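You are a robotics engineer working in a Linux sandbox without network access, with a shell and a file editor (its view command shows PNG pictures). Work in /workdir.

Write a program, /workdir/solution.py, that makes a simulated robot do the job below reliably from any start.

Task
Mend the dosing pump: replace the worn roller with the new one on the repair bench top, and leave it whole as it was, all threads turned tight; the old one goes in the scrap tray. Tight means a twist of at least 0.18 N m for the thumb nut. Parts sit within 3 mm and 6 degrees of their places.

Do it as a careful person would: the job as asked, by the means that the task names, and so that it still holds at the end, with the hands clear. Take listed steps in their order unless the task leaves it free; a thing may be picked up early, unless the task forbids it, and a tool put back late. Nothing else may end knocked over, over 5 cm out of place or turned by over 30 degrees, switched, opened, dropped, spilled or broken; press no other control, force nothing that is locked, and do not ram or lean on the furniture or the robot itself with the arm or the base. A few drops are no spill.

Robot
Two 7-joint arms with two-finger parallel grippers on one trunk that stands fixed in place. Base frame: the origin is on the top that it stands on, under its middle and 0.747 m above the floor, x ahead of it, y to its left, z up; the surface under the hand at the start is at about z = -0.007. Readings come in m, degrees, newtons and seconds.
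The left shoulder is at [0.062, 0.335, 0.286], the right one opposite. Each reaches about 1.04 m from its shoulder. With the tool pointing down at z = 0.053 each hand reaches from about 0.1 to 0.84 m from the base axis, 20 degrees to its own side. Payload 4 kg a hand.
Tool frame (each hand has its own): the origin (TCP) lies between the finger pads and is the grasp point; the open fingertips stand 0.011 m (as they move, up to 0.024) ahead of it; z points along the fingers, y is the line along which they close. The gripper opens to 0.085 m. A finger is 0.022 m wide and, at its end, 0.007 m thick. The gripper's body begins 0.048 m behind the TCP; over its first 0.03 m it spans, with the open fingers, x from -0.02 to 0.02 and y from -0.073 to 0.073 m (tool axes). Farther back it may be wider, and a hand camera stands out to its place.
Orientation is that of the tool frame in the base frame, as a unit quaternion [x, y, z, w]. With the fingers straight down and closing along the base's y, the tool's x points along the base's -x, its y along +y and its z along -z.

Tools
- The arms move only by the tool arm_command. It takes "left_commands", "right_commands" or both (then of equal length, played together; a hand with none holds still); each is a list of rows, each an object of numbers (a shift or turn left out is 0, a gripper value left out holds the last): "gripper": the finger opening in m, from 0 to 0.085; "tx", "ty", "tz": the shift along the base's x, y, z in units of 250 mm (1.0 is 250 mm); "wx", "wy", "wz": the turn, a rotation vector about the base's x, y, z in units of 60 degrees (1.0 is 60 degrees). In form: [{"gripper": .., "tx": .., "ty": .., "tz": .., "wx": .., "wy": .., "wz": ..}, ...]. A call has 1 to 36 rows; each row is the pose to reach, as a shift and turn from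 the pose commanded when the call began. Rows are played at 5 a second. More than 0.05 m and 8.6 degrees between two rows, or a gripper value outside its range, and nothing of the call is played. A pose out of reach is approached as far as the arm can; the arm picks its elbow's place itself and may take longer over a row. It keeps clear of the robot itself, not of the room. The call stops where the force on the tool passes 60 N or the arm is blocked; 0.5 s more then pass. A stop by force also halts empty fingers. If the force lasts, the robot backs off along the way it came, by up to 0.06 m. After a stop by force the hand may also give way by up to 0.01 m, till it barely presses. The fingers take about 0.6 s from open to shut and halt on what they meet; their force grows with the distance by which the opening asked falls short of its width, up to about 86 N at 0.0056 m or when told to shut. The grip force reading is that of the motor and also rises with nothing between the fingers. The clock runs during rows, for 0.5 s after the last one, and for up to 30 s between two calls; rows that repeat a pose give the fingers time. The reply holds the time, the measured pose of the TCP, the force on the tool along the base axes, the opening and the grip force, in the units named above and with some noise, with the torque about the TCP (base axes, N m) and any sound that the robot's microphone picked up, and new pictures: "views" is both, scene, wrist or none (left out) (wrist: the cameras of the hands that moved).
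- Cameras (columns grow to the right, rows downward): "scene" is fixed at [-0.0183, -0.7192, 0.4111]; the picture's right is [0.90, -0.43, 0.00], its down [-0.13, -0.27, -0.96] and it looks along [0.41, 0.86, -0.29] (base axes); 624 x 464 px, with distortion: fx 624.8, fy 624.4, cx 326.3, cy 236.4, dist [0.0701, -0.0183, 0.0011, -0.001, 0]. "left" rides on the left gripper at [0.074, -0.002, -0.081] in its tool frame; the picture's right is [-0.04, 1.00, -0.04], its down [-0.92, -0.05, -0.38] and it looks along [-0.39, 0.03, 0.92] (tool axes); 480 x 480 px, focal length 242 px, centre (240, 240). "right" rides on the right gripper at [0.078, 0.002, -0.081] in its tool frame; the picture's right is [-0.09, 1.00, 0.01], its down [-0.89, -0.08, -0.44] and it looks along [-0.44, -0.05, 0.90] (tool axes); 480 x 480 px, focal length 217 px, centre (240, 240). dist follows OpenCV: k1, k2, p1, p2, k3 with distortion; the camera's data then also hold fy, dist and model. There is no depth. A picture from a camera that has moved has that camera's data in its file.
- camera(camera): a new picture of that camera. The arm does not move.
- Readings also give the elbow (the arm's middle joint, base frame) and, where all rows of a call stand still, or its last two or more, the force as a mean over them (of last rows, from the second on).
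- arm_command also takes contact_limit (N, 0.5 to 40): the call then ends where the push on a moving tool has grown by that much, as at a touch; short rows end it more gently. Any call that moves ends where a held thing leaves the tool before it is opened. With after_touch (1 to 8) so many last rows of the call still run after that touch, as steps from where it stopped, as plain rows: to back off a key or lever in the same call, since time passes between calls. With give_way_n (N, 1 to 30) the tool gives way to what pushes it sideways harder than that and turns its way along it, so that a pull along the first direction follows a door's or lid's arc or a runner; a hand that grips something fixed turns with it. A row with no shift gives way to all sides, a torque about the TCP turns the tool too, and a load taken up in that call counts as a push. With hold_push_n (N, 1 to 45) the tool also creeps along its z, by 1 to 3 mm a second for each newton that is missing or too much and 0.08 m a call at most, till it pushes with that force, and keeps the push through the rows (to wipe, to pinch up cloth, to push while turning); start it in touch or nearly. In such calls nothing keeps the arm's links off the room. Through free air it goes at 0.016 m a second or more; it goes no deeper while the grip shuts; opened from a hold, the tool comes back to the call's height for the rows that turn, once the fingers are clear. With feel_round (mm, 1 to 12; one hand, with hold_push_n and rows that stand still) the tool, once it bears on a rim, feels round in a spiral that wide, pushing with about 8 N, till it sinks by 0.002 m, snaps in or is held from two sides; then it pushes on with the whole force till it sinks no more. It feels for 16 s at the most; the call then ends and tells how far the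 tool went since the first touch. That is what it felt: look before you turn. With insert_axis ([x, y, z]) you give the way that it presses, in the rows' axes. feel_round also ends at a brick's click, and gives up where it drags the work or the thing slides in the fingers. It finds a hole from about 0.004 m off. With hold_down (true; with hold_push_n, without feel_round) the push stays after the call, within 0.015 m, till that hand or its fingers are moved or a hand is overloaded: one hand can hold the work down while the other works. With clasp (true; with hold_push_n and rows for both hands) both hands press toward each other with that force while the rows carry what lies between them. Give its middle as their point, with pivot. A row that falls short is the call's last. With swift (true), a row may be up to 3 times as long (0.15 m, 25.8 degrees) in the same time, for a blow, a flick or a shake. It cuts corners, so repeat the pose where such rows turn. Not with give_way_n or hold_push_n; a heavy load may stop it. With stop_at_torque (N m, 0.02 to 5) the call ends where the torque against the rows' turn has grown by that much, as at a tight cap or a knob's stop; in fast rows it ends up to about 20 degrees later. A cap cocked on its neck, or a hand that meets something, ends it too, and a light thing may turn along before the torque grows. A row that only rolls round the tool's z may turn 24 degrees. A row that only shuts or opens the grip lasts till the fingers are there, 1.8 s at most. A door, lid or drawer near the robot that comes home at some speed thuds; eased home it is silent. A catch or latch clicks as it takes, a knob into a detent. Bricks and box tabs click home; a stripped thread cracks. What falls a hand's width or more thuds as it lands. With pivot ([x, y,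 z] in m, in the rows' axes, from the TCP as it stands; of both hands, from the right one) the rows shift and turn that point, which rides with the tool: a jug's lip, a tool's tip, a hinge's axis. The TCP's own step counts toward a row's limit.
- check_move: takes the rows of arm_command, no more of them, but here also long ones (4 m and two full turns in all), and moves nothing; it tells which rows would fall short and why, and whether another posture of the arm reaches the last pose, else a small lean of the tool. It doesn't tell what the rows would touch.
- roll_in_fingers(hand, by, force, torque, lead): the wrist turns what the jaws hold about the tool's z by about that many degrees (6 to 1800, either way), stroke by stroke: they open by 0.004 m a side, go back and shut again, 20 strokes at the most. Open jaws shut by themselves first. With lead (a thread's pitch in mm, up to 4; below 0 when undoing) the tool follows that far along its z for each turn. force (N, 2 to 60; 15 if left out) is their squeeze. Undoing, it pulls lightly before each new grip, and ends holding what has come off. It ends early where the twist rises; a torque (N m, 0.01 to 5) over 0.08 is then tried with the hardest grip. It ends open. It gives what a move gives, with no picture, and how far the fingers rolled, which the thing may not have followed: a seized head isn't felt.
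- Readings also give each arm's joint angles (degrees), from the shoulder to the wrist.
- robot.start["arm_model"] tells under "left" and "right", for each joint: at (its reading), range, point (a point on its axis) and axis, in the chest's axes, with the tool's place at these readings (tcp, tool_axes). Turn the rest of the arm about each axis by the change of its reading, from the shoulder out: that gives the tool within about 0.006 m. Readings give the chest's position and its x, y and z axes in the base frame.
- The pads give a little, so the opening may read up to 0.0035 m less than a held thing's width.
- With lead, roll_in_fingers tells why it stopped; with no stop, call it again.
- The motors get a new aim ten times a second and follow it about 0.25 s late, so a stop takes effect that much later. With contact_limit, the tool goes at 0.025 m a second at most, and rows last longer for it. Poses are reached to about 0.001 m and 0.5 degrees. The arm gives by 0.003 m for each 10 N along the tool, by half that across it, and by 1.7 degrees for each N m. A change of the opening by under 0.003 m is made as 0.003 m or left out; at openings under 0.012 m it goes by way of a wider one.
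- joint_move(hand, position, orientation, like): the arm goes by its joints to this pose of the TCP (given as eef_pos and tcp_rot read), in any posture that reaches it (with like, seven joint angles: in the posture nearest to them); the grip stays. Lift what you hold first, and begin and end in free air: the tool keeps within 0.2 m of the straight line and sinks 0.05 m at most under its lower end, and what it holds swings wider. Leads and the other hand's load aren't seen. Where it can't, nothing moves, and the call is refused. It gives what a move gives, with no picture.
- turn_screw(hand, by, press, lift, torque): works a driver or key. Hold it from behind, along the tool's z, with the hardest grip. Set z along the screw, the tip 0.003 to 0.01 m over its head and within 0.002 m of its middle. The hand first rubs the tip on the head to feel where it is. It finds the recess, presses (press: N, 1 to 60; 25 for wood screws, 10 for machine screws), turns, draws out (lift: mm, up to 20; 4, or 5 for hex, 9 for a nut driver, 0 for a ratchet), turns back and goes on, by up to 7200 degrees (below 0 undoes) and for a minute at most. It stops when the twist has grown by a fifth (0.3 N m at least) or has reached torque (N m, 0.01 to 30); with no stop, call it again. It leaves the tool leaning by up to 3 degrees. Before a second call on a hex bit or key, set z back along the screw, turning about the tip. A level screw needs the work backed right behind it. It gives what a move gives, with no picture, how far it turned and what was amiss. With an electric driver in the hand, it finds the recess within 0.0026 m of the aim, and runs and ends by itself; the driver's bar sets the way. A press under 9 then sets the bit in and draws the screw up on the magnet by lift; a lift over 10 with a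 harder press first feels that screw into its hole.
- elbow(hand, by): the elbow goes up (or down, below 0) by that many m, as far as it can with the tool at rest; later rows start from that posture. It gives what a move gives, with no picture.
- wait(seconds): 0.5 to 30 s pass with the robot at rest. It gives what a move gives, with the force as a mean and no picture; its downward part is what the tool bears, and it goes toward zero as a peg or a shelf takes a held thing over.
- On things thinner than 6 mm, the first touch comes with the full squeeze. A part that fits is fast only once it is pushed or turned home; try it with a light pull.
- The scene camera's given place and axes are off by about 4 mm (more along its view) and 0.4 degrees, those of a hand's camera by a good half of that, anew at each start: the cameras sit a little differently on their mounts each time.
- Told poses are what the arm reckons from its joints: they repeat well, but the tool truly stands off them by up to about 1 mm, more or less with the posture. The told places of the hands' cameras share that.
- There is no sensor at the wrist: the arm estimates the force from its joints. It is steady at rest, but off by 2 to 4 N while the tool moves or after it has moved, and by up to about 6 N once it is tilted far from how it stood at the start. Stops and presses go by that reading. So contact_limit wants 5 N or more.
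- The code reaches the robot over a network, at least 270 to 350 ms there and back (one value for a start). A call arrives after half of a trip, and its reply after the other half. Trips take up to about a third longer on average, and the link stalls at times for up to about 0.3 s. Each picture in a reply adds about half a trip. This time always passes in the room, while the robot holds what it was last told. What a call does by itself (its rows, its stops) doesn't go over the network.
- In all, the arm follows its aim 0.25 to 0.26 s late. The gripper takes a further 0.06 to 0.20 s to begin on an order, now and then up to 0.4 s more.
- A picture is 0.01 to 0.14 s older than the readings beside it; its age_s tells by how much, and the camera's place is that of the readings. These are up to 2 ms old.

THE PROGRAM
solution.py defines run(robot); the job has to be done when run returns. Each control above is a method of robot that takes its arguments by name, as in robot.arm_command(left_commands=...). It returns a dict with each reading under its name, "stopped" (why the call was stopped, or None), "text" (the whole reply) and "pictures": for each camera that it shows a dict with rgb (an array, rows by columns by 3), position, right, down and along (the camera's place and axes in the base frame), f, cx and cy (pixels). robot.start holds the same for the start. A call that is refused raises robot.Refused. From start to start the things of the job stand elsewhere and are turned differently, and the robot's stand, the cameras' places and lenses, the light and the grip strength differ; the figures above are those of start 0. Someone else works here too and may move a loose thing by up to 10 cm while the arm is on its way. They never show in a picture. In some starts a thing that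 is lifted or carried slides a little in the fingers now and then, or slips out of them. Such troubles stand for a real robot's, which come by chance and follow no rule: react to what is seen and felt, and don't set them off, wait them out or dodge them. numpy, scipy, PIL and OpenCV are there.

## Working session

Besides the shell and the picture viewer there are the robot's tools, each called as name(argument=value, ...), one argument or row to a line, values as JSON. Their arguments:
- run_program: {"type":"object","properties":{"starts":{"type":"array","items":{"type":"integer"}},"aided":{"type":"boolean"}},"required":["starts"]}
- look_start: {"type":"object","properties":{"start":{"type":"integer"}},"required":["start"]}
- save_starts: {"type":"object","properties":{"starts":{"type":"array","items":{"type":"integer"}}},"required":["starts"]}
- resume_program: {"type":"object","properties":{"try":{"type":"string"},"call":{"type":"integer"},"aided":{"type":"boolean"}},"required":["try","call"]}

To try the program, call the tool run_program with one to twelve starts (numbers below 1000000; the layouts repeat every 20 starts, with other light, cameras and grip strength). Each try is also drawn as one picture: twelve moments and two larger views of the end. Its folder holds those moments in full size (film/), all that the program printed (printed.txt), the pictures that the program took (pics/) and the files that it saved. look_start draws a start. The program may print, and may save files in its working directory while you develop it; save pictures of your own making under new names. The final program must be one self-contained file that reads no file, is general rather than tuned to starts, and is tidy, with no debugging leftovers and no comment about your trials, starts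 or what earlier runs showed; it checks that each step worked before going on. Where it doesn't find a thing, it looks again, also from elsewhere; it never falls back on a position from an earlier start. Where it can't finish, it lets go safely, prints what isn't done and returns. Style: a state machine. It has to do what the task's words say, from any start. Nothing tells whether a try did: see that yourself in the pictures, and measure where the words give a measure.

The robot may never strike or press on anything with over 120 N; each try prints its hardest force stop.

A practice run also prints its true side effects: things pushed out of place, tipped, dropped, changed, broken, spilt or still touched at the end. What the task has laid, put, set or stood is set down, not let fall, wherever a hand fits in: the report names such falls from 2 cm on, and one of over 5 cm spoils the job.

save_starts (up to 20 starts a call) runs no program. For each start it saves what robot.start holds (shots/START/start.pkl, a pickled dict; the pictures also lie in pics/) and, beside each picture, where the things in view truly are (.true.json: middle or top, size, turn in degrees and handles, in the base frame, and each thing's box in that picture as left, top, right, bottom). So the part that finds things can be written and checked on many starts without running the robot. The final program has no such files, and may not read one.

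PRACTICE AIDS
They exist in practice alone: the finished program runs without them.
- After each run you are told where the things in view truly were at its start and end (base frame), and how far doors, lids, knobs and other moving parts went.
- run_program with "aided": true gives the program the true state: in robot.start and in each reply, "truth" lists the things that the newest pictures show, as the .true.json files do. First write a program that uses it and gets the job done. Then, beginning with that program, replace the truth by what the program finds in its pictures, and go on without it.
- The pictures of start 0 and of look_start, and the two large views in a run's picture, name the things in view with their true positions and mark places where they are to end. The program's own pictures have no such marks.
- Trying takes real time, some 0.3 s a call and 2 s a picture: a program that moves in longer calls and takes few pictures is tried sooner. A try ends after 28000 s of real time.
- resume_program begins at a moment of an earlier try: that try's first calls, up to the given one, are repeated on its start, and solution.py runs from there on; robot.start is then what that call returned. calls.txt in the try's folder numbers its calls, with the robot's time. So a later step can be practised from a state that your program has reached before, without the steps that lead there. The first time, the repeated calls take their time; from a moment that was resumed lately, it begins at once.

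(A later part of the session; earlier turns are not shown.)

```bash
            part.place = Place.ASTRAY
            raise
        self.carry_on(pose)
        arm.move(line(arm.aim, arm.aim.raised(0.02), 0.008))
        return self.delivery()

    @staticmethod
    def righting(held):
        """The tool's pitch that brings a part held like this nearest to upright, and the tilt that is left."""
        wanted = np.degrees(np.arctan2(held.axis[0], -held.axis[2]))
        pitch = min((np.clip(wanted, *PITCH_RANGE), *PITCH_RANGE), key=lambda pitch: abs(wrap(wanted - pitch)))
        return pitch, abs(wrap(wanted - pitch))

    def lowering(self, place, pitches, twists=range(-90, 91, 15)):
        """The tool's poses in which the part in the hand just rests on the ground at this place."""
        kind = self.part.kind
        tools = self.stances(place, self.held(kind.middle), twists, pitches)
        return [tool.raised(place[2] - (tool * self.held)(kind.corners)[:, 2].min()) for tool in tools]

    def lay(self, tools):
        """Set the part down by touch, with the tool in the best of these poses, and let go of it."""
        tool = tools[np.argmin(self.awkwardness(tools, self.width + 0.012))]
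        self.travel(tool.raised(0.015))
        self.delivery()
        over = self.arm.touch(tool.pos[2], beyond=0.012)
        if over is None or over > 0.008:
            self.room.avoid(tool.pos)
            raise Setback("the %s found no ground where it was to be set down" % self.part.kind.name)
        self.part.pose = tool * self.held
        self.let_go()

    def set_down(self):
        """Stand the part on a free spot of the bench, or lay it there where one turn of the wrist can't right it."""
        part = self.part
        pitch, tilt = self.righting(self.held)
        if 15 < tilt < 90:
            pitch -= np.sign(pitch) * (part.kind.lying_tilt - tilt)
        spots = self.free_spots(part, 1 if abs(pitch) < 5 else 20)
        self.lay([tool for spot in spots for tool in self.lowering(spot, [pitch])])
        part.place = Place.BENCH if tilt <= 15 else Place.ASTRAY
        if self.goal is Place.BENCH or tilt > 15:
            self.examine(part, self.ground(part.pose(part.kind.middle)))
        if part.place is not Place.BENCH:
            raise Setback("the %s does not stand where it was set down" % part.kind.name)
        return State.NEXT_STEP

    def scrap(self):
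        self.lay(self.lowering(self.tray + TRAY_FLOOR * UP, range(-20, 41, 5)))
        view = self.see_tray()
        found = self.candidates(self.worn, [view], self.tray, 0.1)
        if not len(found) or span(found[0], self.tray) > 0.055:
            raise Setback("the worn roller is not seen in the scrap tray")
        self.worn.place = Place.TRAY
        return State.NEXT_STEP

    def fit(self):
        """Lower the part onto its pin, feeling for the way in, and let go only when it is down on its seat."""
        arm, part, kind = self.arm, self.part, self.part.kind
        part.slack = THREAD_LENGTH if kind is NUT else 0.0
        seat = part.seated(self.pump)
        yaw = arm.aim.yaw + seat.yaw - (arm.aim * self.held).yaw if kind.lobes else None
        home = tool_at(seat.pos, self.held.pos, self.pump_heading(seat.pos, yaw))
        above = home.raised(kind.entry * seat.scale + 0.005)
        self.travel(above)
        self.delivery()
        seated = not arm.feel(above.pos[2]) and self.work_in(home) and (kind is not CAP or self.press_home(home))
        if not seated or not self.holds():
            arm.feel(above.pos[2] + 0.01, limit=30)
            raise Setback("the %s does not go onto its seat" % kind.name)
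        self.let_go()
        part.place, part.pose = Place.STUD if kind is NUT else Place.PUMP, seat
        if not self.looks_seated(part, self.see_pump()):
            part.place = Place.ASTRAY
            raise Setback("the %s is not seen on its seat" % kind.name)
        return State.SCREW_ON if kind is NUT else State.NEXT_STEP

    def work_in(self, home):
        """Lower the part, and wherever it catches try the next remedy. Tells whether it came to rest at its seat."""
        arm = self.arm

        def wiggle():
            pressed = arm.aim.raised(-0.0015)
            arm.play([Pose(pressed.pos + offset, pressed.rot) for offset in (*ring(0.0006, 5), *ring(0.0011, 8), 0)])

        def twist():
            pressed, most = arm.aim.raised(-0.0015), 0.2 / span(self.part.kind.lobes[0].a, (0, 0))
            arm.play([pressed.turned(most * np.sin(phase)) for phase in np.linspace(0, 2 * np.pi, 36)],
                     stop_at_torque=0.25)

        def feel_round():
            arm.play([arm.aim] * 5, hold_push_n=10, feel_round=3)

        for remedy in [wiggle, feel_round] + [twist] * bool(self.part.kind.lobes) + [None]:
            touched = arm.feel(home.pos[2] - 0.007, 0.0015)
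            if arm.tool.pos[2] < home.pos[2] + SEAT_TOLERANCE or not remedy or not self.holds():
                return touched and arm.tool.pos[2] < home.pos[2] + SEAT_TOLERANCE
            remedy()

    def press_home(self, home):
        """Press the cap on, through the give of the arm, until it snaps."""
        snapped = False
        for depth in (0.006, 0.011, 0.016):
            if not snapped:
                self.arm.play(line(self.arm.aim, self.arm.aim.at(home.pos[2] - depth), 0.002))
                snapped = "snap" in self.arm.text
        self.arm.play(line(self.arm.aim, self.arm.aim.at(self.arm.tool.pos[2]), 0.006))
        return snapped

    def looks_seated(self, part, view):
        seat = part.seated(self.pump)
        pose, support = fit_part([view], part.kind, seat.scale, seat.pos, seat.yaw)
        return part is self.cover or support > 0.45 and span(pose.pos, seat.pos) < SEAT_TOLERANCE

    def screw_on(self):
        """Spin the nut down its stud, then roll it in the fingers until the twist tells that it is tight."""
        arm, nut = self.arm, self.part
        self.straddle(self.grip_pose(nut.slack, SWING))
        nut.slack = self.turn_nut(nut.slack, -12)
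        for _ in range(5):
            arm.move(line(arm.aim, self.grip_pose(nut.slack, SWING)))
            arm.roll(by=900, lead=1000 * THREAD_LEAD, torque=TIGHT)
            if "rose to the torque" in arm.stopped:
                nut.place, nut.slack = Place.PUMP, 0.0
                break
        self.let_go()
        self.see_pump()
        if nut.place is not Place.PUMP:
            raise Setback("the thumb nut does not come tight")
        return State.NEXT_STEP

    def inspect(self):
        """Check from all round that every nut is down on the cover."""
        views = [self.look_at_pump(NEAR, twist, pitch) for twist, pitch in ((-85, 20), (0, 20), (85, 20))]
        self.measure_pump(views, self.pump(PUMP_HEIGHT * UP)[2])
        for nut in self.nuts:
            if nut.slack > SEAT_TOLERANCE:
                nut.place = Place.STUD
                self.steps.append((nut, Place.PUMP))
        self.inspections += 1
        return State.NEXT_STEP if self.steps and self.inspections < 3 else State.WITHDRAW

    def withdraw(self):
        """Set down what the hand still holds, and take it clear of the work."""
        if self.carried:
            self.lay(self.lowering(self.free_spots(self.part, 1)[0], [tool_pitch(self.arm.aim)]))
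        if self.room:
            rest = at_height(self.arm.shoulder + 0.4 * unit(self.arm.outward(self.pump.pos)), SURVEY_HEIGHT)
            self.travel(Pose(rest, tool_rot(self.arm.outward(rest))), WIDE_OPEN)
        return State.END


def run(robot):
    Job(robot).run()
E
python3 - <<'E'
s=open('/workdir/src/d_find.py').read()
s=s.replace("def __init__(self, views, pump, low=()):","def __init__(self, views, pump, tray=None):").replace("hidden = ~bare & np.all([span(self.cells, place) > 0.125 for place in (pump, *low)], axis=0)","hidden = ~bare & (span(self.cells, pump) > 0.125) & (tray is None or span(self.cells, tray) > 0.095)").replace("but for the low things whose places are given","but for the pump and the tray").replace('''    def bare_radius(''','''    def avoid(self, place):
        self.bare = np.minimum(self.bare, span(self.cells, place))

    def bare_radius(''')
open('/workdir/src/d_find.py','w').write(s)
E
cat > dev/spy.py <<'E'


# ---- development wrapper ----
import builtins, time, pickle, traceback, re as _re
_T0=time.time()
def log(*a):
    with open('log.txt','a') as f: builtins.print(*a,file=f)
def print(*a): log('!!',*a); builtins.print(*[str(x)[:150] for x in a])
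def mm(v): return '['+' '.join('%.1f'%(x*1000) for x in np.ravel(v))+']'
class Spy:
    def __init__(s,robot): s.r=robot;s.start=robot.start;s.Refused=robot.Refused;s.n=0;s.truth=robot.start.get('truth',[]);s.hook=None
    def __getattr__(s,name):
        def call(**k):
            s.n+=1;o=getattr(s.r,name)(**k);s.truth=o.get('truth',s.truth)
            h=k.get('hand') or k.get('camera') or ('left' if 'left_commands' in k else 'right')
            if name=='camera': log(' ',s.n,'PIC',h);return o
            t=Pose(o[h+'_eef_pos'],Rot.from_quat(o[h+'_tcp_rot']))
            who='<'.join(f.name for f in traceback.extract_stack()[-2:-6:-1] if f.name not in('play','move','run','wrapped','<listcomp>'))
            ex=[l[:90] for l in o['text'].split('\n') if not l.startswith(('left_','right_','chest','time','left joints','right joints','stops so far','stopped'))]
            log(' ',s.n,who,len(k.get(h+'_commands',[])),'t%.0f'%o['time_s'],mm(t.pos),'h%.1f p%.0f w%.1f g%.0f'%(t.yaw,tool_pitch(t),o[h+'_gripper_width']*1e3,o[h+'_gripper_force']),'F[%.0f %.0f %.0f]'%tuple(o[h+'_force']),'T%.2f'%o[h+'_torque'][2],_re.sub(r'stopped in row (\d+) \(\w+ hand\): the force on the tool changed by as much.*',r'TOUCH\1',o['stopped'] or '')[:110],*ex)
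            return o
        return call
TN={'thumb nut':'thumb nut','cover':'pump cover','shaft cap':'shaft cap','rotor plate':'rotor plate','roller':'roller','worn roller':'worn roller'}
def instrument(job,spy):
    def true(name,pos):
        c=[t for t in spy.truth if t['name']==name and 'centre' in t]
        if not c: return ''
        t=min(c,key=lambda t:np.linalg.norm(np.array(t['centre'])-pos));return '| true %s y%s t%s z%s'%(mm(t['centre'][:2]),t['yaw'],t['tilt'],t['foot_top_z'])
    def after(name,f):
        g=getattr(job,name)
        def wrapped(*a,**k):
            r=g(*a,**k);f(r,*a);return r
        setattr(job,name,wrapped)
    pump=lambda *a:log(' = pump',mm(job.pump.pos),'y%.2f s%.4f'%(wrap(job.pump.yaw+90),job.pump.scale),mm([n.slack for n in job.nuts]),mm(job.arm.mount[:3]),true('pump body',job.pump.pos))
    after('measure_pump',pump);after('see_pump',pump)
    after('examine',lambda r,p,*a:log(' = part',p.kind.name,r,p.place.name,*((mm(p.pose.pos),'y%.1f t%.0f ax%.0f'%(wrap(p.pose.yaw+90),p.pose.tilt,bearing(p.pose.axis)),true(TN[p.kind.name],p.pose.pos)) if p.pose else ())))
    after('looks_seated',lambda r,p,*a:log(' = seated',p.kind.name,r,mm(p.seated(job.pump).pos),true(TN[p.kind.name],p.seated(job.pump).pos)))
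    for st in State:
        if st is State.END: continue
        def make(st,g):
            def wrapped():
                log('#',st.name,job.part.kind.name if job.part else '','call',spy.n,'real %.0f'%(time.time()-_T0))
                if st is State.NEXT_STEP: save(job,spy)
                return g()
            return wrapped
        setattr(job,st.name.lower(),make(st,getattr(job,st.name.lower())))
def _p(p): return None if p is None else (p.pos.tolist(),p.rot.as_quat().tolist(),float(p.scale))
def _u(p): return None if p is None else Pose(p[0],Rot.from_quat(p[1]),p[2])
def save(job,spy):
    d=dict(n=spy.n,hand=job.arm.hand,mount=job.arm.mount.tolist(),aim=_p(job.arm.aim),pump=_p(job.pump),tray=job.tray.tolist(),z=float(job.room.cells[0,0,2]),bare=(job.room.bare*500).astype(np.uint8).tobytes(),h=(job.room.air==0).sum(-1).astype(np.uint8).tobytes(),
        parts=[(None if p.seat is None else p.seat.tolist(),p.place.name,_p(p.pose),float(p.slack)) for p in job.parts],steps=[(job.parts.index(p),g.name) for p,g in job.steps])
    with open('states.pkl','ab') as f: pickle.dump(d,f)
def restore(job,spy,d):
    spy.n=d['n'];job.arm=[a for a in job.arms if a.hand==d['hand']][0];job.arm.mount[:]=d['mount'];job.arm.aim=_u(d['aim']);job.arm.samples=8;job.pump=_u(d['pump']);job.tray=np.array(d['tray'])
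    R=job.room=Room.__new__(Room);R.cells=grid(at_height(WORK_AREA,d['z']),0.65,R.STEP);sh=R.cells.shape[:2];R.bare=np.frombuffer(d['bare'],np.uint8).reshape(sh)/500
    R.air=ndimage.distance_transform_edt(np.arange(50)>=np.frombuffer(d['h'],np.uint8).reshape(sh)[...,None])*R.STEP
    for p,(seat,place,pose,slack) in zip(job.parts,d['parts']): p.seat=None if seat is None else np.array(seat);p.place=Place[place];p.pose=_u(pose);p.slack=slack
    job.steps=[(job.parts[i],Place[g]) for i,g in d['steps']];job.survey=lambda:State.NEXT_STEP
SAVED=None
def tweak(job,spy): pass
def run(robot):
    spy=Spy(robot);job=Job(spy);instrument(job,spy)
    if SAVED: restore(job,spy,pickle.loads(__import__('zlib').decompress(__import__('base64').b64decode(SAVED))))
    tweak(job,spy)
    try: job.run()
    except Exception: log(traceback.format_exc());raise
E
cat > build.py <<'E'
"""build.py [final] [tweak.py] [run:call]"""
import sys,glob,pickle,zlib,base64
src=''.join(open(f).read() for f in sorted(glob.glob('/workdir/src/*.py')))
if 'final' not in sys.argv:
    src+=open('/workdir/dev/spy.py').read()
    for a in sys.argv[1:]:
        if a.endswith('.py'): src+=open(a).read()
        else:
            run,n=a.split(':');f=open(f'/workdir/runs/{run}/states.pkl','rb')
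            while True:
                d=pickle.load(f)
                if d['n']==int(n):break
            src+='SAVED=%r\n'%base64.b64encode(zlib.compress(pickle.dumps(d))).decode()
open('/workdir/solution.py','w').write(src);compile(src,'s','exec');print(src.count('\n'),'lines')
E
cat > dev/tw_short.py <<'E'
def tweak(job,spy):
    job.steps=[(job.new,Place.BENCH)]
    def inspect():
        job.see_tray();log(' = tray',mm(job.tray));job.see_pump();return State.WITHDRAW
    job.inspect=inspect
E
python3 build.py dev/tw_short.py; python3 -m pyflakes solution.py 2>&1 | head; python3 -c "
exec(open('solution.py').read())
for p in (0,20,-35):
    t=tool_at(np.zeros(3),(0,0,.02),30,p);print(t.yaw,tool_pitch(t),Job.righting(t.inverse()*Pose((0,0,0))),Job.righting(t.inverse()*resting(NUT,1,np.zeros(3),30,77)),Job.righting(t.inverse()*resting(NUT,1,np.zeros(3),30,180)))"
```

```text
1404 lines
python3.13: No module named pyflakes
29.999999999999996 0.0 (np.float64(0.0), np.float64(0.0)) (np.float64(55.0), np.float64(22.0)) (np.float64(55.0), np.float64(125.0))
29.999999999999996 20.0 (np.float64(20.000000000000004), np.float64(0.0)) (np.float64(55.0), np.float64(42.0)) (np.float64(-35.0), np.float64(125.00000000000003))
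29.999999999999993 -35.000000000000014 (np.float64(-35.0), np.float64(0.0)) (np.float64(41.99999999999999), np.float64(0.0)) (np.float64(55.0), np.float64(90.0))
```

```bash
cd /workdir && sed -i 's/if 15 < tilt < 90:/if 15 < tilt < part.kind.lying_tilt:/' src/g_job.py && python3 build.py dev/tw_short.py
```

```text
1404 lines
```

run_program(
  starts=[24,36],
  aided=true,
)

```text
start 24: the program ran to its end; ended at 323 s after 139 calls; force stops 0; side effects: none; picture: runs/012_start24/film.png
truly, at the start (base frame, m): roller middle [0.085, -0.101, 0.007], turned 113.0 degrees; roller middle [0.323, -0.126, 0.078], turned -94.0 degrees; roller middle [0.326, -0.078, 0.078], turned -94.0 degrees; rotor plate middle [0.304, -0.1, 0.1], turned -94.0 degrees; pump cover middle [0.324, -0.102, 0.102], turned -94.0 degrees; shaft cap middle [0.311, -0.101, 0.118], turned -94.0 degrees; thumb nut middle [0.379, -0.106, 0.102], turned -177.0 degrees; thumb nut middle [0.281, -0.039, 0.103], turned 166.0 degrees; thumb nut middle [0.273, -0.158, 0.101], turned 51.0 degrees; worn roller middle [0.283, -0.099, 0.078], turned -94.0 degrees; head scrap top [0.195, 0.139, -0.003], turned -56.0 degrees; leaflet middle [0.578, -0.004, 0.121], turned -89.0 degrees; pump body middle [0.309, -0.101, 0.056], turned -94.0 degrees
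truly, at the end (base frame, m): roller middle [0.33, 0.101, 0.007], turned 132.0 degrees; roller middle [0.323, -0.126, 0.078], turned -94.0 degrees; roller middle [0.326, -0.078, 0.078], turned -94.0 degrees; rotor plate middle [0.304, -0.1, 0.1], turned -94.0 degrees; pump cover middle [0.323, -0.101, 0.102], turned -94.0 degrees; shaft cap middle [0.311, -0.101, 0.118], turned -94.0 degrees; thumb nut middle [0.379, -0.106, 0.102], turned -177.0 degrees; thumb nut middle [0.281, -0.039, 0.103], turned 166.0 degrees; thumb nut middle [0.273, -0.158, 0.101], turned 51.0 degrees; worn roller middle [0.283, -0.099, 0.078], turned -94.0 degrees; head scrap top [0.195, 0.139, -0.003], turned -56.0 degrees; pump body middle [0.309, -0.101, 0.056], turned -94.0 degrees; leaflet middle [0.578, -0.004, 0.121], turned -89.0 degrees
PICK_UP: the fingers did not get the roller
PICK_UP: the fingers did not get the roller
PICK_UP: the fingers did not get the roller
PICK_UP: the fingers did not get the roller
PICK_UP: the fingers did not get the roller
The pump is mended and the worn roller is scrapped.

start 36: the program ran to its end; ended at 125 s after 51 calls; force stops 0; side effects: none; picture: runs/012_start36/film.png
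truly, at the start (base frame, m): roller middle [0.577, 0.109, 0.003], turned 142.0 degrees; roller middle [0.436, -0.085, 0.066], turned 6.0 degrees; roller middle [0.393, -0.089, 0.066], turned 6.0 degrees; rotor plate middle [0.416, -0.106, 0.086], turned 6.0 degrees; pump cover middle [0.414, -0.088, 0.088], turned 6.0 degrees; shaft cap middle [0.416, -0.099, 0.102], turned 6.0 degrees; thumb nut middle [0.409, -0.039, 0.088], turned -141.0 degrees; thumb nut middle [0.366, -0.136, 0.087], turned 6.0 degrees; thumb nut middle [0.472, -0.124, 0.087], turned 6.0 degrees; worn roller middle [0.418, -0.124, 0.066], turned 6.0 degrees; head scrap top [0.203, -0.098, -0.005], turned -24.0 degrees; leaflet middle [0.306, 0.13, 0.118], turned -1.0 degrees; pump body middle [0.416, -0.101, 0.047], turned 6.0 degrees
truly, at the end (base frame, m): roller middle [0.6, -0.029, 0.003], turned -154.0 degrees; roller middle [0.436, -0.085, 0.066], turned 6.0 degrees; roller middle [0.393, -0.089, 0.066], turned 6.0 degrees; rotor plate middle [0.416, -0.106, 0.086], turned 6.0 degrees; pump cover middle [0.414, -0.088, 0.088], turned 6.0 degrees; shaft cap middle [0.416, -0.099, 0.102], turned 6.0 degrees; thumb nut middle [0.409, -0.039, 0.088], turned -141.0 degrees; thumb nut middle [0.366, -0.136, 0.087], turned 6.0 degrees; thumb nut middle [0.472, -0.124, 0.087], turned 6.0 degrees; worn roller middle [0.418, -0.124, 0.066], turned 6.0 degrees; head scrap top [0.203, -0.098, -0.005], turned -24.0 degrees; pump body middle [0.416, -0.101, 0.047], turned 6.0 degrees; leaflet middle [0.306, 0.13, 0.118], turned -1.0 degrees; leaflet middle [0.421, 0.533, 0.118], turned -172.0 degrees; gauge holder middle [0.224, 0.753, 0.001], turned 176.0 degrees; scrap tray middle [0.203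, -0.098, 0.005], turned -24.0 degrees
The pump is mended and the worn roller is scrapped.
```

```bash
cd /workdir && ls && wc -l src/*.py dev/*.py && cat runs/012_start24/log.txt | cut -c1-230
```

```text
build.py
dev
lg.sh
log.txt
lsp.py
mont.py
pics
runs
shots
solution.py
src
start0
truth.py
  139 src/a_head.py
   46 src/b_model.py
  195 src/c_vision.py
  137 src/d_find.py
  130 src/e_arm.py
  266 src/f_bench.py
  420 src/g_job.py
   46 dev/base.py
   62 dev/core0.py
   43 dev/dv.py
   96 dev/exp1.py
   16 dev/ov.py
   66 dev/spy.py
   26 dev/t1.py
    6 dev/t2.py
   25 dev/t3.py
   31 dev/t4.py
   20 dev/t5.py
   14 dev/t6.py
   20 dev/t7.py
   13 dev/t8.py
    5 dev/tw_short.py
 1822 total
# SURVEY  call 0 real 0
  1 survey 1 t1 [369.7 67.3 411.5] h180.0 p0 w85.3 g0 F[0 0 -0] T0.00 
  2 survey 1 t2 [434.8 -325.3 380.0] h180.0 p0 w85.3 g0 F[0 0 0] T0.02 
  3 adopt<survey 0 t15 [419.8 299.8 380.4] h89.8 p-0 w85.3 g0 F[1 -1 1] T0.02 
  4 adopt<survey 0 t28 [419.9 -299.8 380.0] h-89.8 p-0 w85.3 g0 F[0 -0 -1] T-0.14 
  5 survey 2 t29 [420.7 250.4 379.6] h90.2 p-10 w85.3 g0 F[-0 -0 3] T0.13 
  6 PIC left
  7 survey 2 t31 [419.6 -250.6 379.8] h-90.1 p-10 w85.3 g0 F[-0 -1 0] T-0.13 
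  8 PIC right
  9 survey 11 t35 [200.4 650.0 399.7] h150.0 p0 w85.3 g0 F[2 1 2] T0.25 
# MEASURE  call 9 real 16
  10 travel<look 12 t39 [292.8 -12.9 333.4] h-73.0 p10 w85.3 g0 F[0 -1 1] T-0.12 
  11 PIC right
  12 travel<look 13 t42 [228.9 -103.9 332.8] h2.3 p10 w85.3 g0 F[0 1 1] T0.03 
  13 PIC right
  14 travel<look 13 t46 [308.1 -190.1 333.4] h82.3 p10 w85.3 g0 F[-1 1 0] T-0.14 
  15 PIC right
  16 travel<look 12 t50 [404.8 -134.9 332.5] h157.5 p10 w85.3 g0 F[-1 -0 1] T-0.17 
  17 PIC right
 = pump [310.0 -101.1 -1.0] y-94.07 s1.0614 [0.4 -0.8 0.6] [-0.9 -0.8 -0.9] | true [309.0 -101.0] y-94.0 t0 z[-0.007, 0.12]
  18 travel<look 10 t54 [338.1 -136.2 193.4] h128.4 p-0 w85.3 g0 F[0 1 1] T-0.05 
  19 PIC right
  20 travel<look 8 t57 [308.0 -183.1 171.2] h87.9 p20 w85.3 g0 F[-0 0 2] T-0.12 
  21 PIC right
  22 travel<look 20 t63 [276.5 -71.2 193.3] h-41.8 p-0 w85.3 g0 F[-2 -0 -1] T-0.13 
  23 PIC right
  24 travel<look 14 t67 [277.2 -131.7 193.5] h43.6 p-0 w85.3 g0 F[-1 0 0] T-0.08 
  25 PIC right
 = pump [310.2 -101.1 -6.0] y-93.85 s1.0826 [1.2 -0.2 1.4] [-0.5 1.1 -4.8] | true [309.0 -101.0] y-94.0 t0 z[-0.007, 0.12]
  26 travel<measure 4 t70 [310.3 -101.0 170.7] h43.1 p0 w0.0 g66 F[-1 0 -0] T-0.03 
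  27 feel<touch<measure 1 t71 [310.5 -100.5 166.3] h43.1 p0 w0.0 g65 F[-2 1 0] T0.05 
  28 feel<touch<measure 20 t75 [310.2 -100.7 154.7] h43.1 p0 w0.0 g75 F[-0 0 1] T-0.16 TOUCH13
  29 measure 1 t76 [309.7 -101.1 185.9] h43.1 p0 w0.0 g65 F[-0 0 -0] T-0.16 
 = pump [310.2 -101.1 -6.6] y-93.79 s1.0804 [1.4 -0.0 1.7] [-0.5 0.6 -3.8] | true [309.0 -101.0] y-94.0 t0 z[-0.007, 0.12]
# NEXT_STEP  call 29 real 46
# PICK_UP roller call 29 real 46
  30 travel<look 20 t82 [125.3 -107.1 128.1] h175.5 p-0 w85.3 g0 F[-0 0 0] T-0.06 
  31 PIC right
  32 travel<look 30 t89 [43.6 -97.6 377.2] h-1.3 p0 w85.3 g0 F[1 1 0] T-0.02 
  33 PIC right
  34 travel<look 25 t96 [120.3 -100.5 134.7] h102.7 p12 w85.3 g0 F[-0 1 1] T-0.02  right hand out of reach, approached as far as the arm can: row 16 (row 16: joint 4 at its 
  35 PIC right
 = part roller True ASTRAY [84.5 -101.2 -6.7] y90.0 t0 ax-0 | true [85.0 -101.0] y113.0 t0 z[-0.007, 0.021]
  36 travel<straddle 13 t98 [120.5 -100.1 132.7] h102.8 p12 w85.3 g0 F[-0 0 1] T0.04  right hand out of reach, approached as far as the arm can: row 1 (row 1: joint 4 at its en
  37 feel<straddle<pick_up 6 t98 [120.6 -100.1 131.5] h102.8 p12 w85.3 g0 F[-1 0 1] T-0.06  right hand out of reach, approached as far as the arm can: row 1 (row 1: joint 4 at its en
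  38 grip<squeeze<pick_up 1 t100 [120.5 -100.2 131.5] h102.8 p12 w14.7 g0 F[-1 0 1] T-0.06 
  39 grip<let_go<squeeze 1 t102 [120.5 -100.2 131.4] h102.8 p12 w32.8 g0 F[-1 0 1] T-0.07 
  40 let_go<squeeze 3 t103 [121.0 -99.6 156.3] h102.7 p12 w32.8 g0 F[0 -1 -0] T-0.02 
!! PICK_UP: the fingers did not get the roller
# NEXT_STEP roller call 40 real 63
# PICK_UP roller call 40 real 63
  41 travel<look 17 t108 [42.4 -116.7 323.9] h19.7 p-0 w84.8 g0 F[-0 -0 -1] T-0.01 
  42 PIC right
  43 travel<look 5 t110 [49.4 -129.9 323.4] h39.4 p0 w84.8 g0 F[0 -0 0] T0.04 
  44 PIC right
  45 travel<look 19 t116 [128.0 -113.7 323.0] h164.6 p0 w84.8 g0 F[-1 -0 1] T-0.03 
  46 PIC right
  47 travel<look 8 t119 [126.5 -107.2 128.8] h174.8 p-0 w84.8 g0 F[0 -1 0] T-0.07 
  48 PIC right
  49 travel<look 32 t127 [43.7 -86.5 377.3] h-16.0 p0 w84.8 g0 F[-1 -1 0] T0.03 
  50 PIC right
  51 travel<look 27 t132 [125.4 -97.8 131.2] h103.9 p13 w84.8 g0 F[-1 -1 0] T-0.17  right hand out of reach, approached as far as the arm can: row 18 (row 18: joint 4 at its 
  52 PIC right
 = part roller True ASTRAY [84.5 -101.1 -7.1] y90.0 t0 ax-0 | true [85.0 -101.0] y113.0 t0 z[-0.007, 0.021]
  53 travel<straddle 13 t134 [125.2 -97.4 130.1] h103.9 p13 w84.8 g0 F[-1 0 0] T-0.02  right hand out of reach, approached as far as the arm can: row 1 (row 1: joint 4 at its en
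  54 feel<straddle<pick_up 6 t135 [125.2 -96.4 130.0] h103.9 p13 w84.8 g0 F[-0 0 0] T-0.04  right hand out of reach, approached as far as the arm can: row 1 (row 1: joint 4 at its en
  55 grip<squeeze<pick_up 1 t136 [125.2 -96.5 129.9] h103.9 p13 w15.2 g0 F[-1 0 0] T-0.07 
  56 grip<let_go<squeeze 1 t138 [125.2 -96.5 129.9] h103.9 p13 w33.3 g0 F[-1 0 0] T-0.06 
  57 let_go<squeeze 3 t139 [125.9 -96.9 154.5] h103.8 p13 w33.3 g0 F[-0 -0 -0] T-0.13 
!! PICK_UP: the fingers did not get the roller
# NEXT_STEP roller call 57 real 82
# PICK_UP roller call 57 real 82
  58 travel<look 17 t144 [41.9 -116.3 323.9] h19.5 p-0 w85.3 g0 F[-1 1 -1] T-0.10 
  59 PIC right
  60 travel<look 17 t149 [113.2 -135.7 323.4] h129.4 p0 w85.3 g0 F[-2 1 -0] T-0.06 
  61 PIC right
  62 travel<look 7 t152 [127.9 -112.6 323.4] h164.6 p0 w85.3 g0 F[-1 -1 1] T-0.03 
  63 PIC right
  64 travel<look 8 t155 [127.2 -106.9 127.8] h175.0 p-0 w85.3 g0 F[0 -1 1] T-0.06 
  65 PIC right
  66 travel<look 36 t163 [43.4 -90.8 170.3] h-15.9 p-0 w85.3 g0 F[0 0 1] T0.02 
  67 travel<look 1 t164 [43.3 -91.3 128.4] h-15.9 p-0 w85.3 g0 F[0 1 1] T-0.04 
  68 PIC right
  69 travel<look 31 t170 [119.6 -99.8 136.6] h95.3 p12 w85.3 g0 F[-1 0 2] T0.03  right hand out of reach, approached as far as the arm can: row 21 (row 21: joint 4 at its 
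  70 PIC right
 = part roller True ASTRAY [84.1 -100.9 -6.7] y90.0 t0 ax-0 | true [85.0 -101.0] y113.0 t0 z[-0.007, 0.021]
  71 travel<straddle 12 t172 [119.4 -99.2 134.8] h95.3 p12 w85.3 g0 F[0 1 1] T0.05  right hand out of reach, approached as far as the arm can: row 1 (row 1: joint 4 at its en
  72 feel<straddle<pick_up 6 t173 [119.8 -98.9 134.3] h95.3 p12 w85.3 g0 F[-1 1 1] T-0.09  right hand out of reach, approached as far as the arm can: row 1 (row 1: joint 4 at its en
  73 grip<squeeze<pick_up 1 t175 [119.9 -98.9 134.3] h95.3 p12 w14.7 g0 F[-1 0 1] T-0.09 
  74 grip<let_go<squeeze 1 t176 [119.9 -98.9 134.3] h95.3 p12 w32.8 g0 F[-1 0 1] T-0.09 
  75 let_go<squeeze 3 t178 [120.6 -99.0 158.9] h95.3 p12 w32.8 g0 F[-0 1 -1] T-0.17 
!! PICK_UP: the fingers did not get the roller
# NEXT_STEP roller call 75 real 102
# PICK_UP roller call 75 real 102
  76 travel<look 16 t182 [41.2 -115.8 323.7] h19.8 p-0 w85.3 g0 F[0 0 -1] T-0.06 
  77 PIC right
  78 travel<look 5 t185 [48.8 -129.1 323.4] h39.6 p-0 w85.3 g0 F[-2 2 -0] T-0.04 
  79 PIC right
  80 travel<look 19 t190 [126.6 -113.0 323.4] h164.6 p-0 w85.3 g0 F[-0 -0 1] T-0.05 
  81 PIC right
  82 travel<look 8 t193 [126.5 -106.8 128.3] h175.2 p-0 w85.3 g0 F[-0 -0 -0] T-0.14 
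  83 PIC right
  84 travel<look 36 t202 [43.3 -90.4 169.9] h-15.9 p0 w85.3 g0 F[-1 0 -0] T-0.09 
  85 travel<look 1 t203 [42.6 -90.6 128.3] h-15.7 p0 w85.3 g0 F[-1 0 2] T-0.14 
  86 PIC right
  87 travel<look 32 t209 [119.8 -99.2 134.4] h95.7 p12 w85.3 g0 F[-1 -0 0] T-0.11  right hand out of reach, approached as far as the arm can: row 22 (row 22: joint 4 at its 
  88 PIC right
 = part roller True ASTRAY [84.2 -101.4 -6.6] y90.0 t0 ax-0 | true [85.0 -101.0] y113.0 t0 z[-0.007, 0.021]
  89 travel<straddle 12 t210 [120.5 -97.2 128.9] h96.2 p12 w85.3 g0 F[-1 -1 0] T-0.04  right hand out of reach, approached as far as the arm can: row 1 (row 1: joint 4 at its en
  90 feel<straddle<pick_up 6 t211 [121.3 -95.9 126.1] h96.3 p11 w85.3 g0 F[0 0 0] T0.00  right hand out of reach, approached as far as the arm can: row 1 (row 1: joint 4 at its en
  91 grip<squeeze<pick_up 1 t213 [121.3 -96.0 126.1] h96.3 p11 w14.7 g0 F[0 0 0] T-0.02 
  92 grip<let_go<squeeze 1 t214 [121.3 -96.0 126.1] h96.3 p11 w32.8 g0 F[0 0 1] T0.00 
  93 let_go<squeeze 3 t216 [120.9 -96.1 151.1] h96.3 p12 w32.8 g0 F[-1 0 -2] T-0.11 
!! PICK_UP: the fingers did not get the roller
# NEXT_STEP roller call 93 real 122
# PICK_UP roller call 93 real 122
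  94 travel<look 16 t221 [41.9 -116.5 323.4] h19.1 p-0 w85.3 g0 F[-0 -0 -1] T-0.06 
  95 PIC right
  96 travel<look 5 t224 [50.0 -130.4 322.9] h39.5 p-0 w85.3 g0 F[-1 0 -1] T-0.05 
  97 PIC right
  98 travel<look 19 t229 [127.3 -113.1 323.1] h164.8 p-0 w85.3 g0 F[-0 0 1] T-0.06 
  99 PIC right
  100 travel<look 8 t232 [127.2 -107.5 128.7] h174.8 p-0 w85.3 g0 F[0 -2 0] T-0.11 
  101 PIC right
  102 travel<look 36 t240 [43.5 -90.9 170.1] h-16.2 p-0 w85.3 g0 F[-1 -0 -1] T-0.03 
  103 travel<look 1 t241 [43.2 -91.4 128.4] h-16.1 p-0 w85.3 g0 F[-1 0 1] T0.04 
  104 PIC right
  105 travel<look 31 t247 [119.8 -99.3 133.8] h96.2 p12 w85.3 g0 F[-1 1 1] T-0.08  right hand out of reach, approached as far as the arm can: row 21 (row 21: joint 4 at its 
  106 PIC right
 = part roller True ASTRAY [84.3 -101.1 -6.5] y90.0 t0 ax0 | true [85.0 -101.0] y113.0 t0 z[-0.007, 0.021]
  107 travel<straddle 12 t249 [120.1 -98.7 132.1] h95.9 p12 w85.3 g0 F[-0 1 0] T-0.07  right hand out of reach, approached as far as the arm can: row 1 (row 1: joint 4 at its en
  108 feel<straddle<pick_up 6 t250 [121.1 -97.4 129.1] h95.9 p12 w85.3 g0 F[-1 1 -0] T-0.14  right hand out of reach, approached as far as the arm can: row 1 (row 1: joint 4 at its en
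  109 grip<squeeze<pick_up 1 t252 [121.2 -97.4 129.0] h95.9 p12 w14.7 g0 F[-1 1 -0] T-0.13 
  110 grip<let_go<squeeze 1 t253 [121.2 -97.5 128.9] h95.9 p12 w32.8 g0 F[-1 1 -0] T-0.11 
  111 let_go<squeeze 3 t254 [121.1 -97.5 153.9] h95.7 p12 w32.8 g0 F[-1 0 0] T-0.17 
!! PICK_UP: the fingers did not get the roller
# NEXT_STEP roller call 111 real 142
# PICK_UP roller call 111 real 142
  112 travel<look 16 t260 [42.1 -116.3 322.7] h19.8 p0 w85.3 g0 F[0 0 0] T-0.18 
  113 PIC right
  114 travel<look 5 t262 [49.1 -129.5 322.7] h39.4 p-0 w85.3 g0 F[-2 0 0] T-0.06 
  115 PIC right
  116 travel<look 19 t267 [127.1 -113.7 323.5] h164.4 p-0 w85.3 g0 F[0 1 1] T-0.01 
  117 PIC right
  118 travel<look 8 t270 [127.4 -106.7 128.5] h175.0 p-0 w85.3 g0 F[0 -1 -0] T-0.01 
  119 PIC right
  120 travel<look 32 t278 [43.5 -86.8 377.1] h-15.9 p0 w85.3 g0 F[-0 0 -0] T-0.03 
  121 PIC right
  122 travel<look 27 t284 [124.8 -97.3 135.2] h103.3 p13 w85.3 g0 F[-2 1 0] T-0.01  right hand out of reach, approached as far as the arm can: row 18 (row 18: joint 4 at its 
  123 PIC right
 = part roller True ASTRAY [84.2 -101.3 -6.9] y90.0 t0 ax-0 | true [85.0 -101.0] y113.0 t0 z[-0.007, 0.021]
  124 travel<straddle 13 t292 [94.9 -92.7 121.9] h39.5 p-35 w34.8 g0 F[1 -0 -1] T-0.16 
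  125 feel<straddle<pick_up 5 t297 [94.6 -92.2 27.9] h39.6 p-35 w34.8 g0 F[-0 -0 -1] T-0.10 
  126 grip<squeeze<pick_up 1 t298 [94.6 -92.2 28.2] h39.6 p-35 w20.8 g52 F[-1 -0 -1] T-0.09 
  127 pick_up 3 t300 [95.1 -92.3 47.8] h39.5 p-35 w20.8 g51 F[-1 -0 -1] T-0.16 
# SET_DOWN roller call 127 real 165
  128 travel<lay 13 t303 [337.2 111.7 57.5] h58.0 p-35 w20.8 g51 F[0 -0 -1] T-0.16 
  129 feel<touch<lay 2 t305 [337.0 111.7 34.1] h58.1 p-35 w20.8 g50 F[-1 -1 0] T0.03 
  130 feel<touch<lay 16 t308 [336.9 112.0 27.9] h58.1 p-35 w20.8 g50 F[-1 -0 -0] T0.07 TOUCH11
  131 grip<let_go<lay 1 t309 [337.0 112.0 27.8] h58.1 p-35 w32.8 g0 F[-1 -0 -1] T0.09 
  132 let_go<lay 3 t310 [337.1 112.0 53.3] h58.1 p-35 w32.8 g0 F[-0 0 -1] T-0.01 
  133 travel<look 8 t313 [306.3 61.3 128.4] h58.2 p0 w85.3 g0 F[-1 0 -0] T-0.12 
  134 PIC right
 = part roller True BENCH [329.8 100.2 -6.5] y90.0 t0 ax0 | true [330.0 101.0] y132.0 t0 z[-0.007, 0.021]
# NEXT_STEP roller call 134 real 174
  135 travel<look 7 t316 [185.1 91.1 163.0] h74.0 p0 w85.3 g0 F[-1 -0 -0] T-0.07 
  136 PIC right
 = tray [194.1 138.0 -6.6]
  137 travel<look 11 t320 [277.4 -131.5 189.3] h43.6 p-0 w85.3 g0 F[-1 0 -1] T-0.17 
  138 PIC right
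 = pump [310.4 -101.3 -6.6] y-93.79 s1.0804 [1.4 -0.0 1.7] [-0.5 0.6 -3.8] | true [309.0 -101.0] y-94.0 t0 z[-0.007, 0.12]
# WITHDRAW roller call 138 real 178
  139 travel<withdraw 10 t323 [353.1 -60.7 379.8] h43.2 p0 w85.3 g0 F[-1 1 -0] T-0.12 
!! The pump is mended and the worn roller is scrapped.
```

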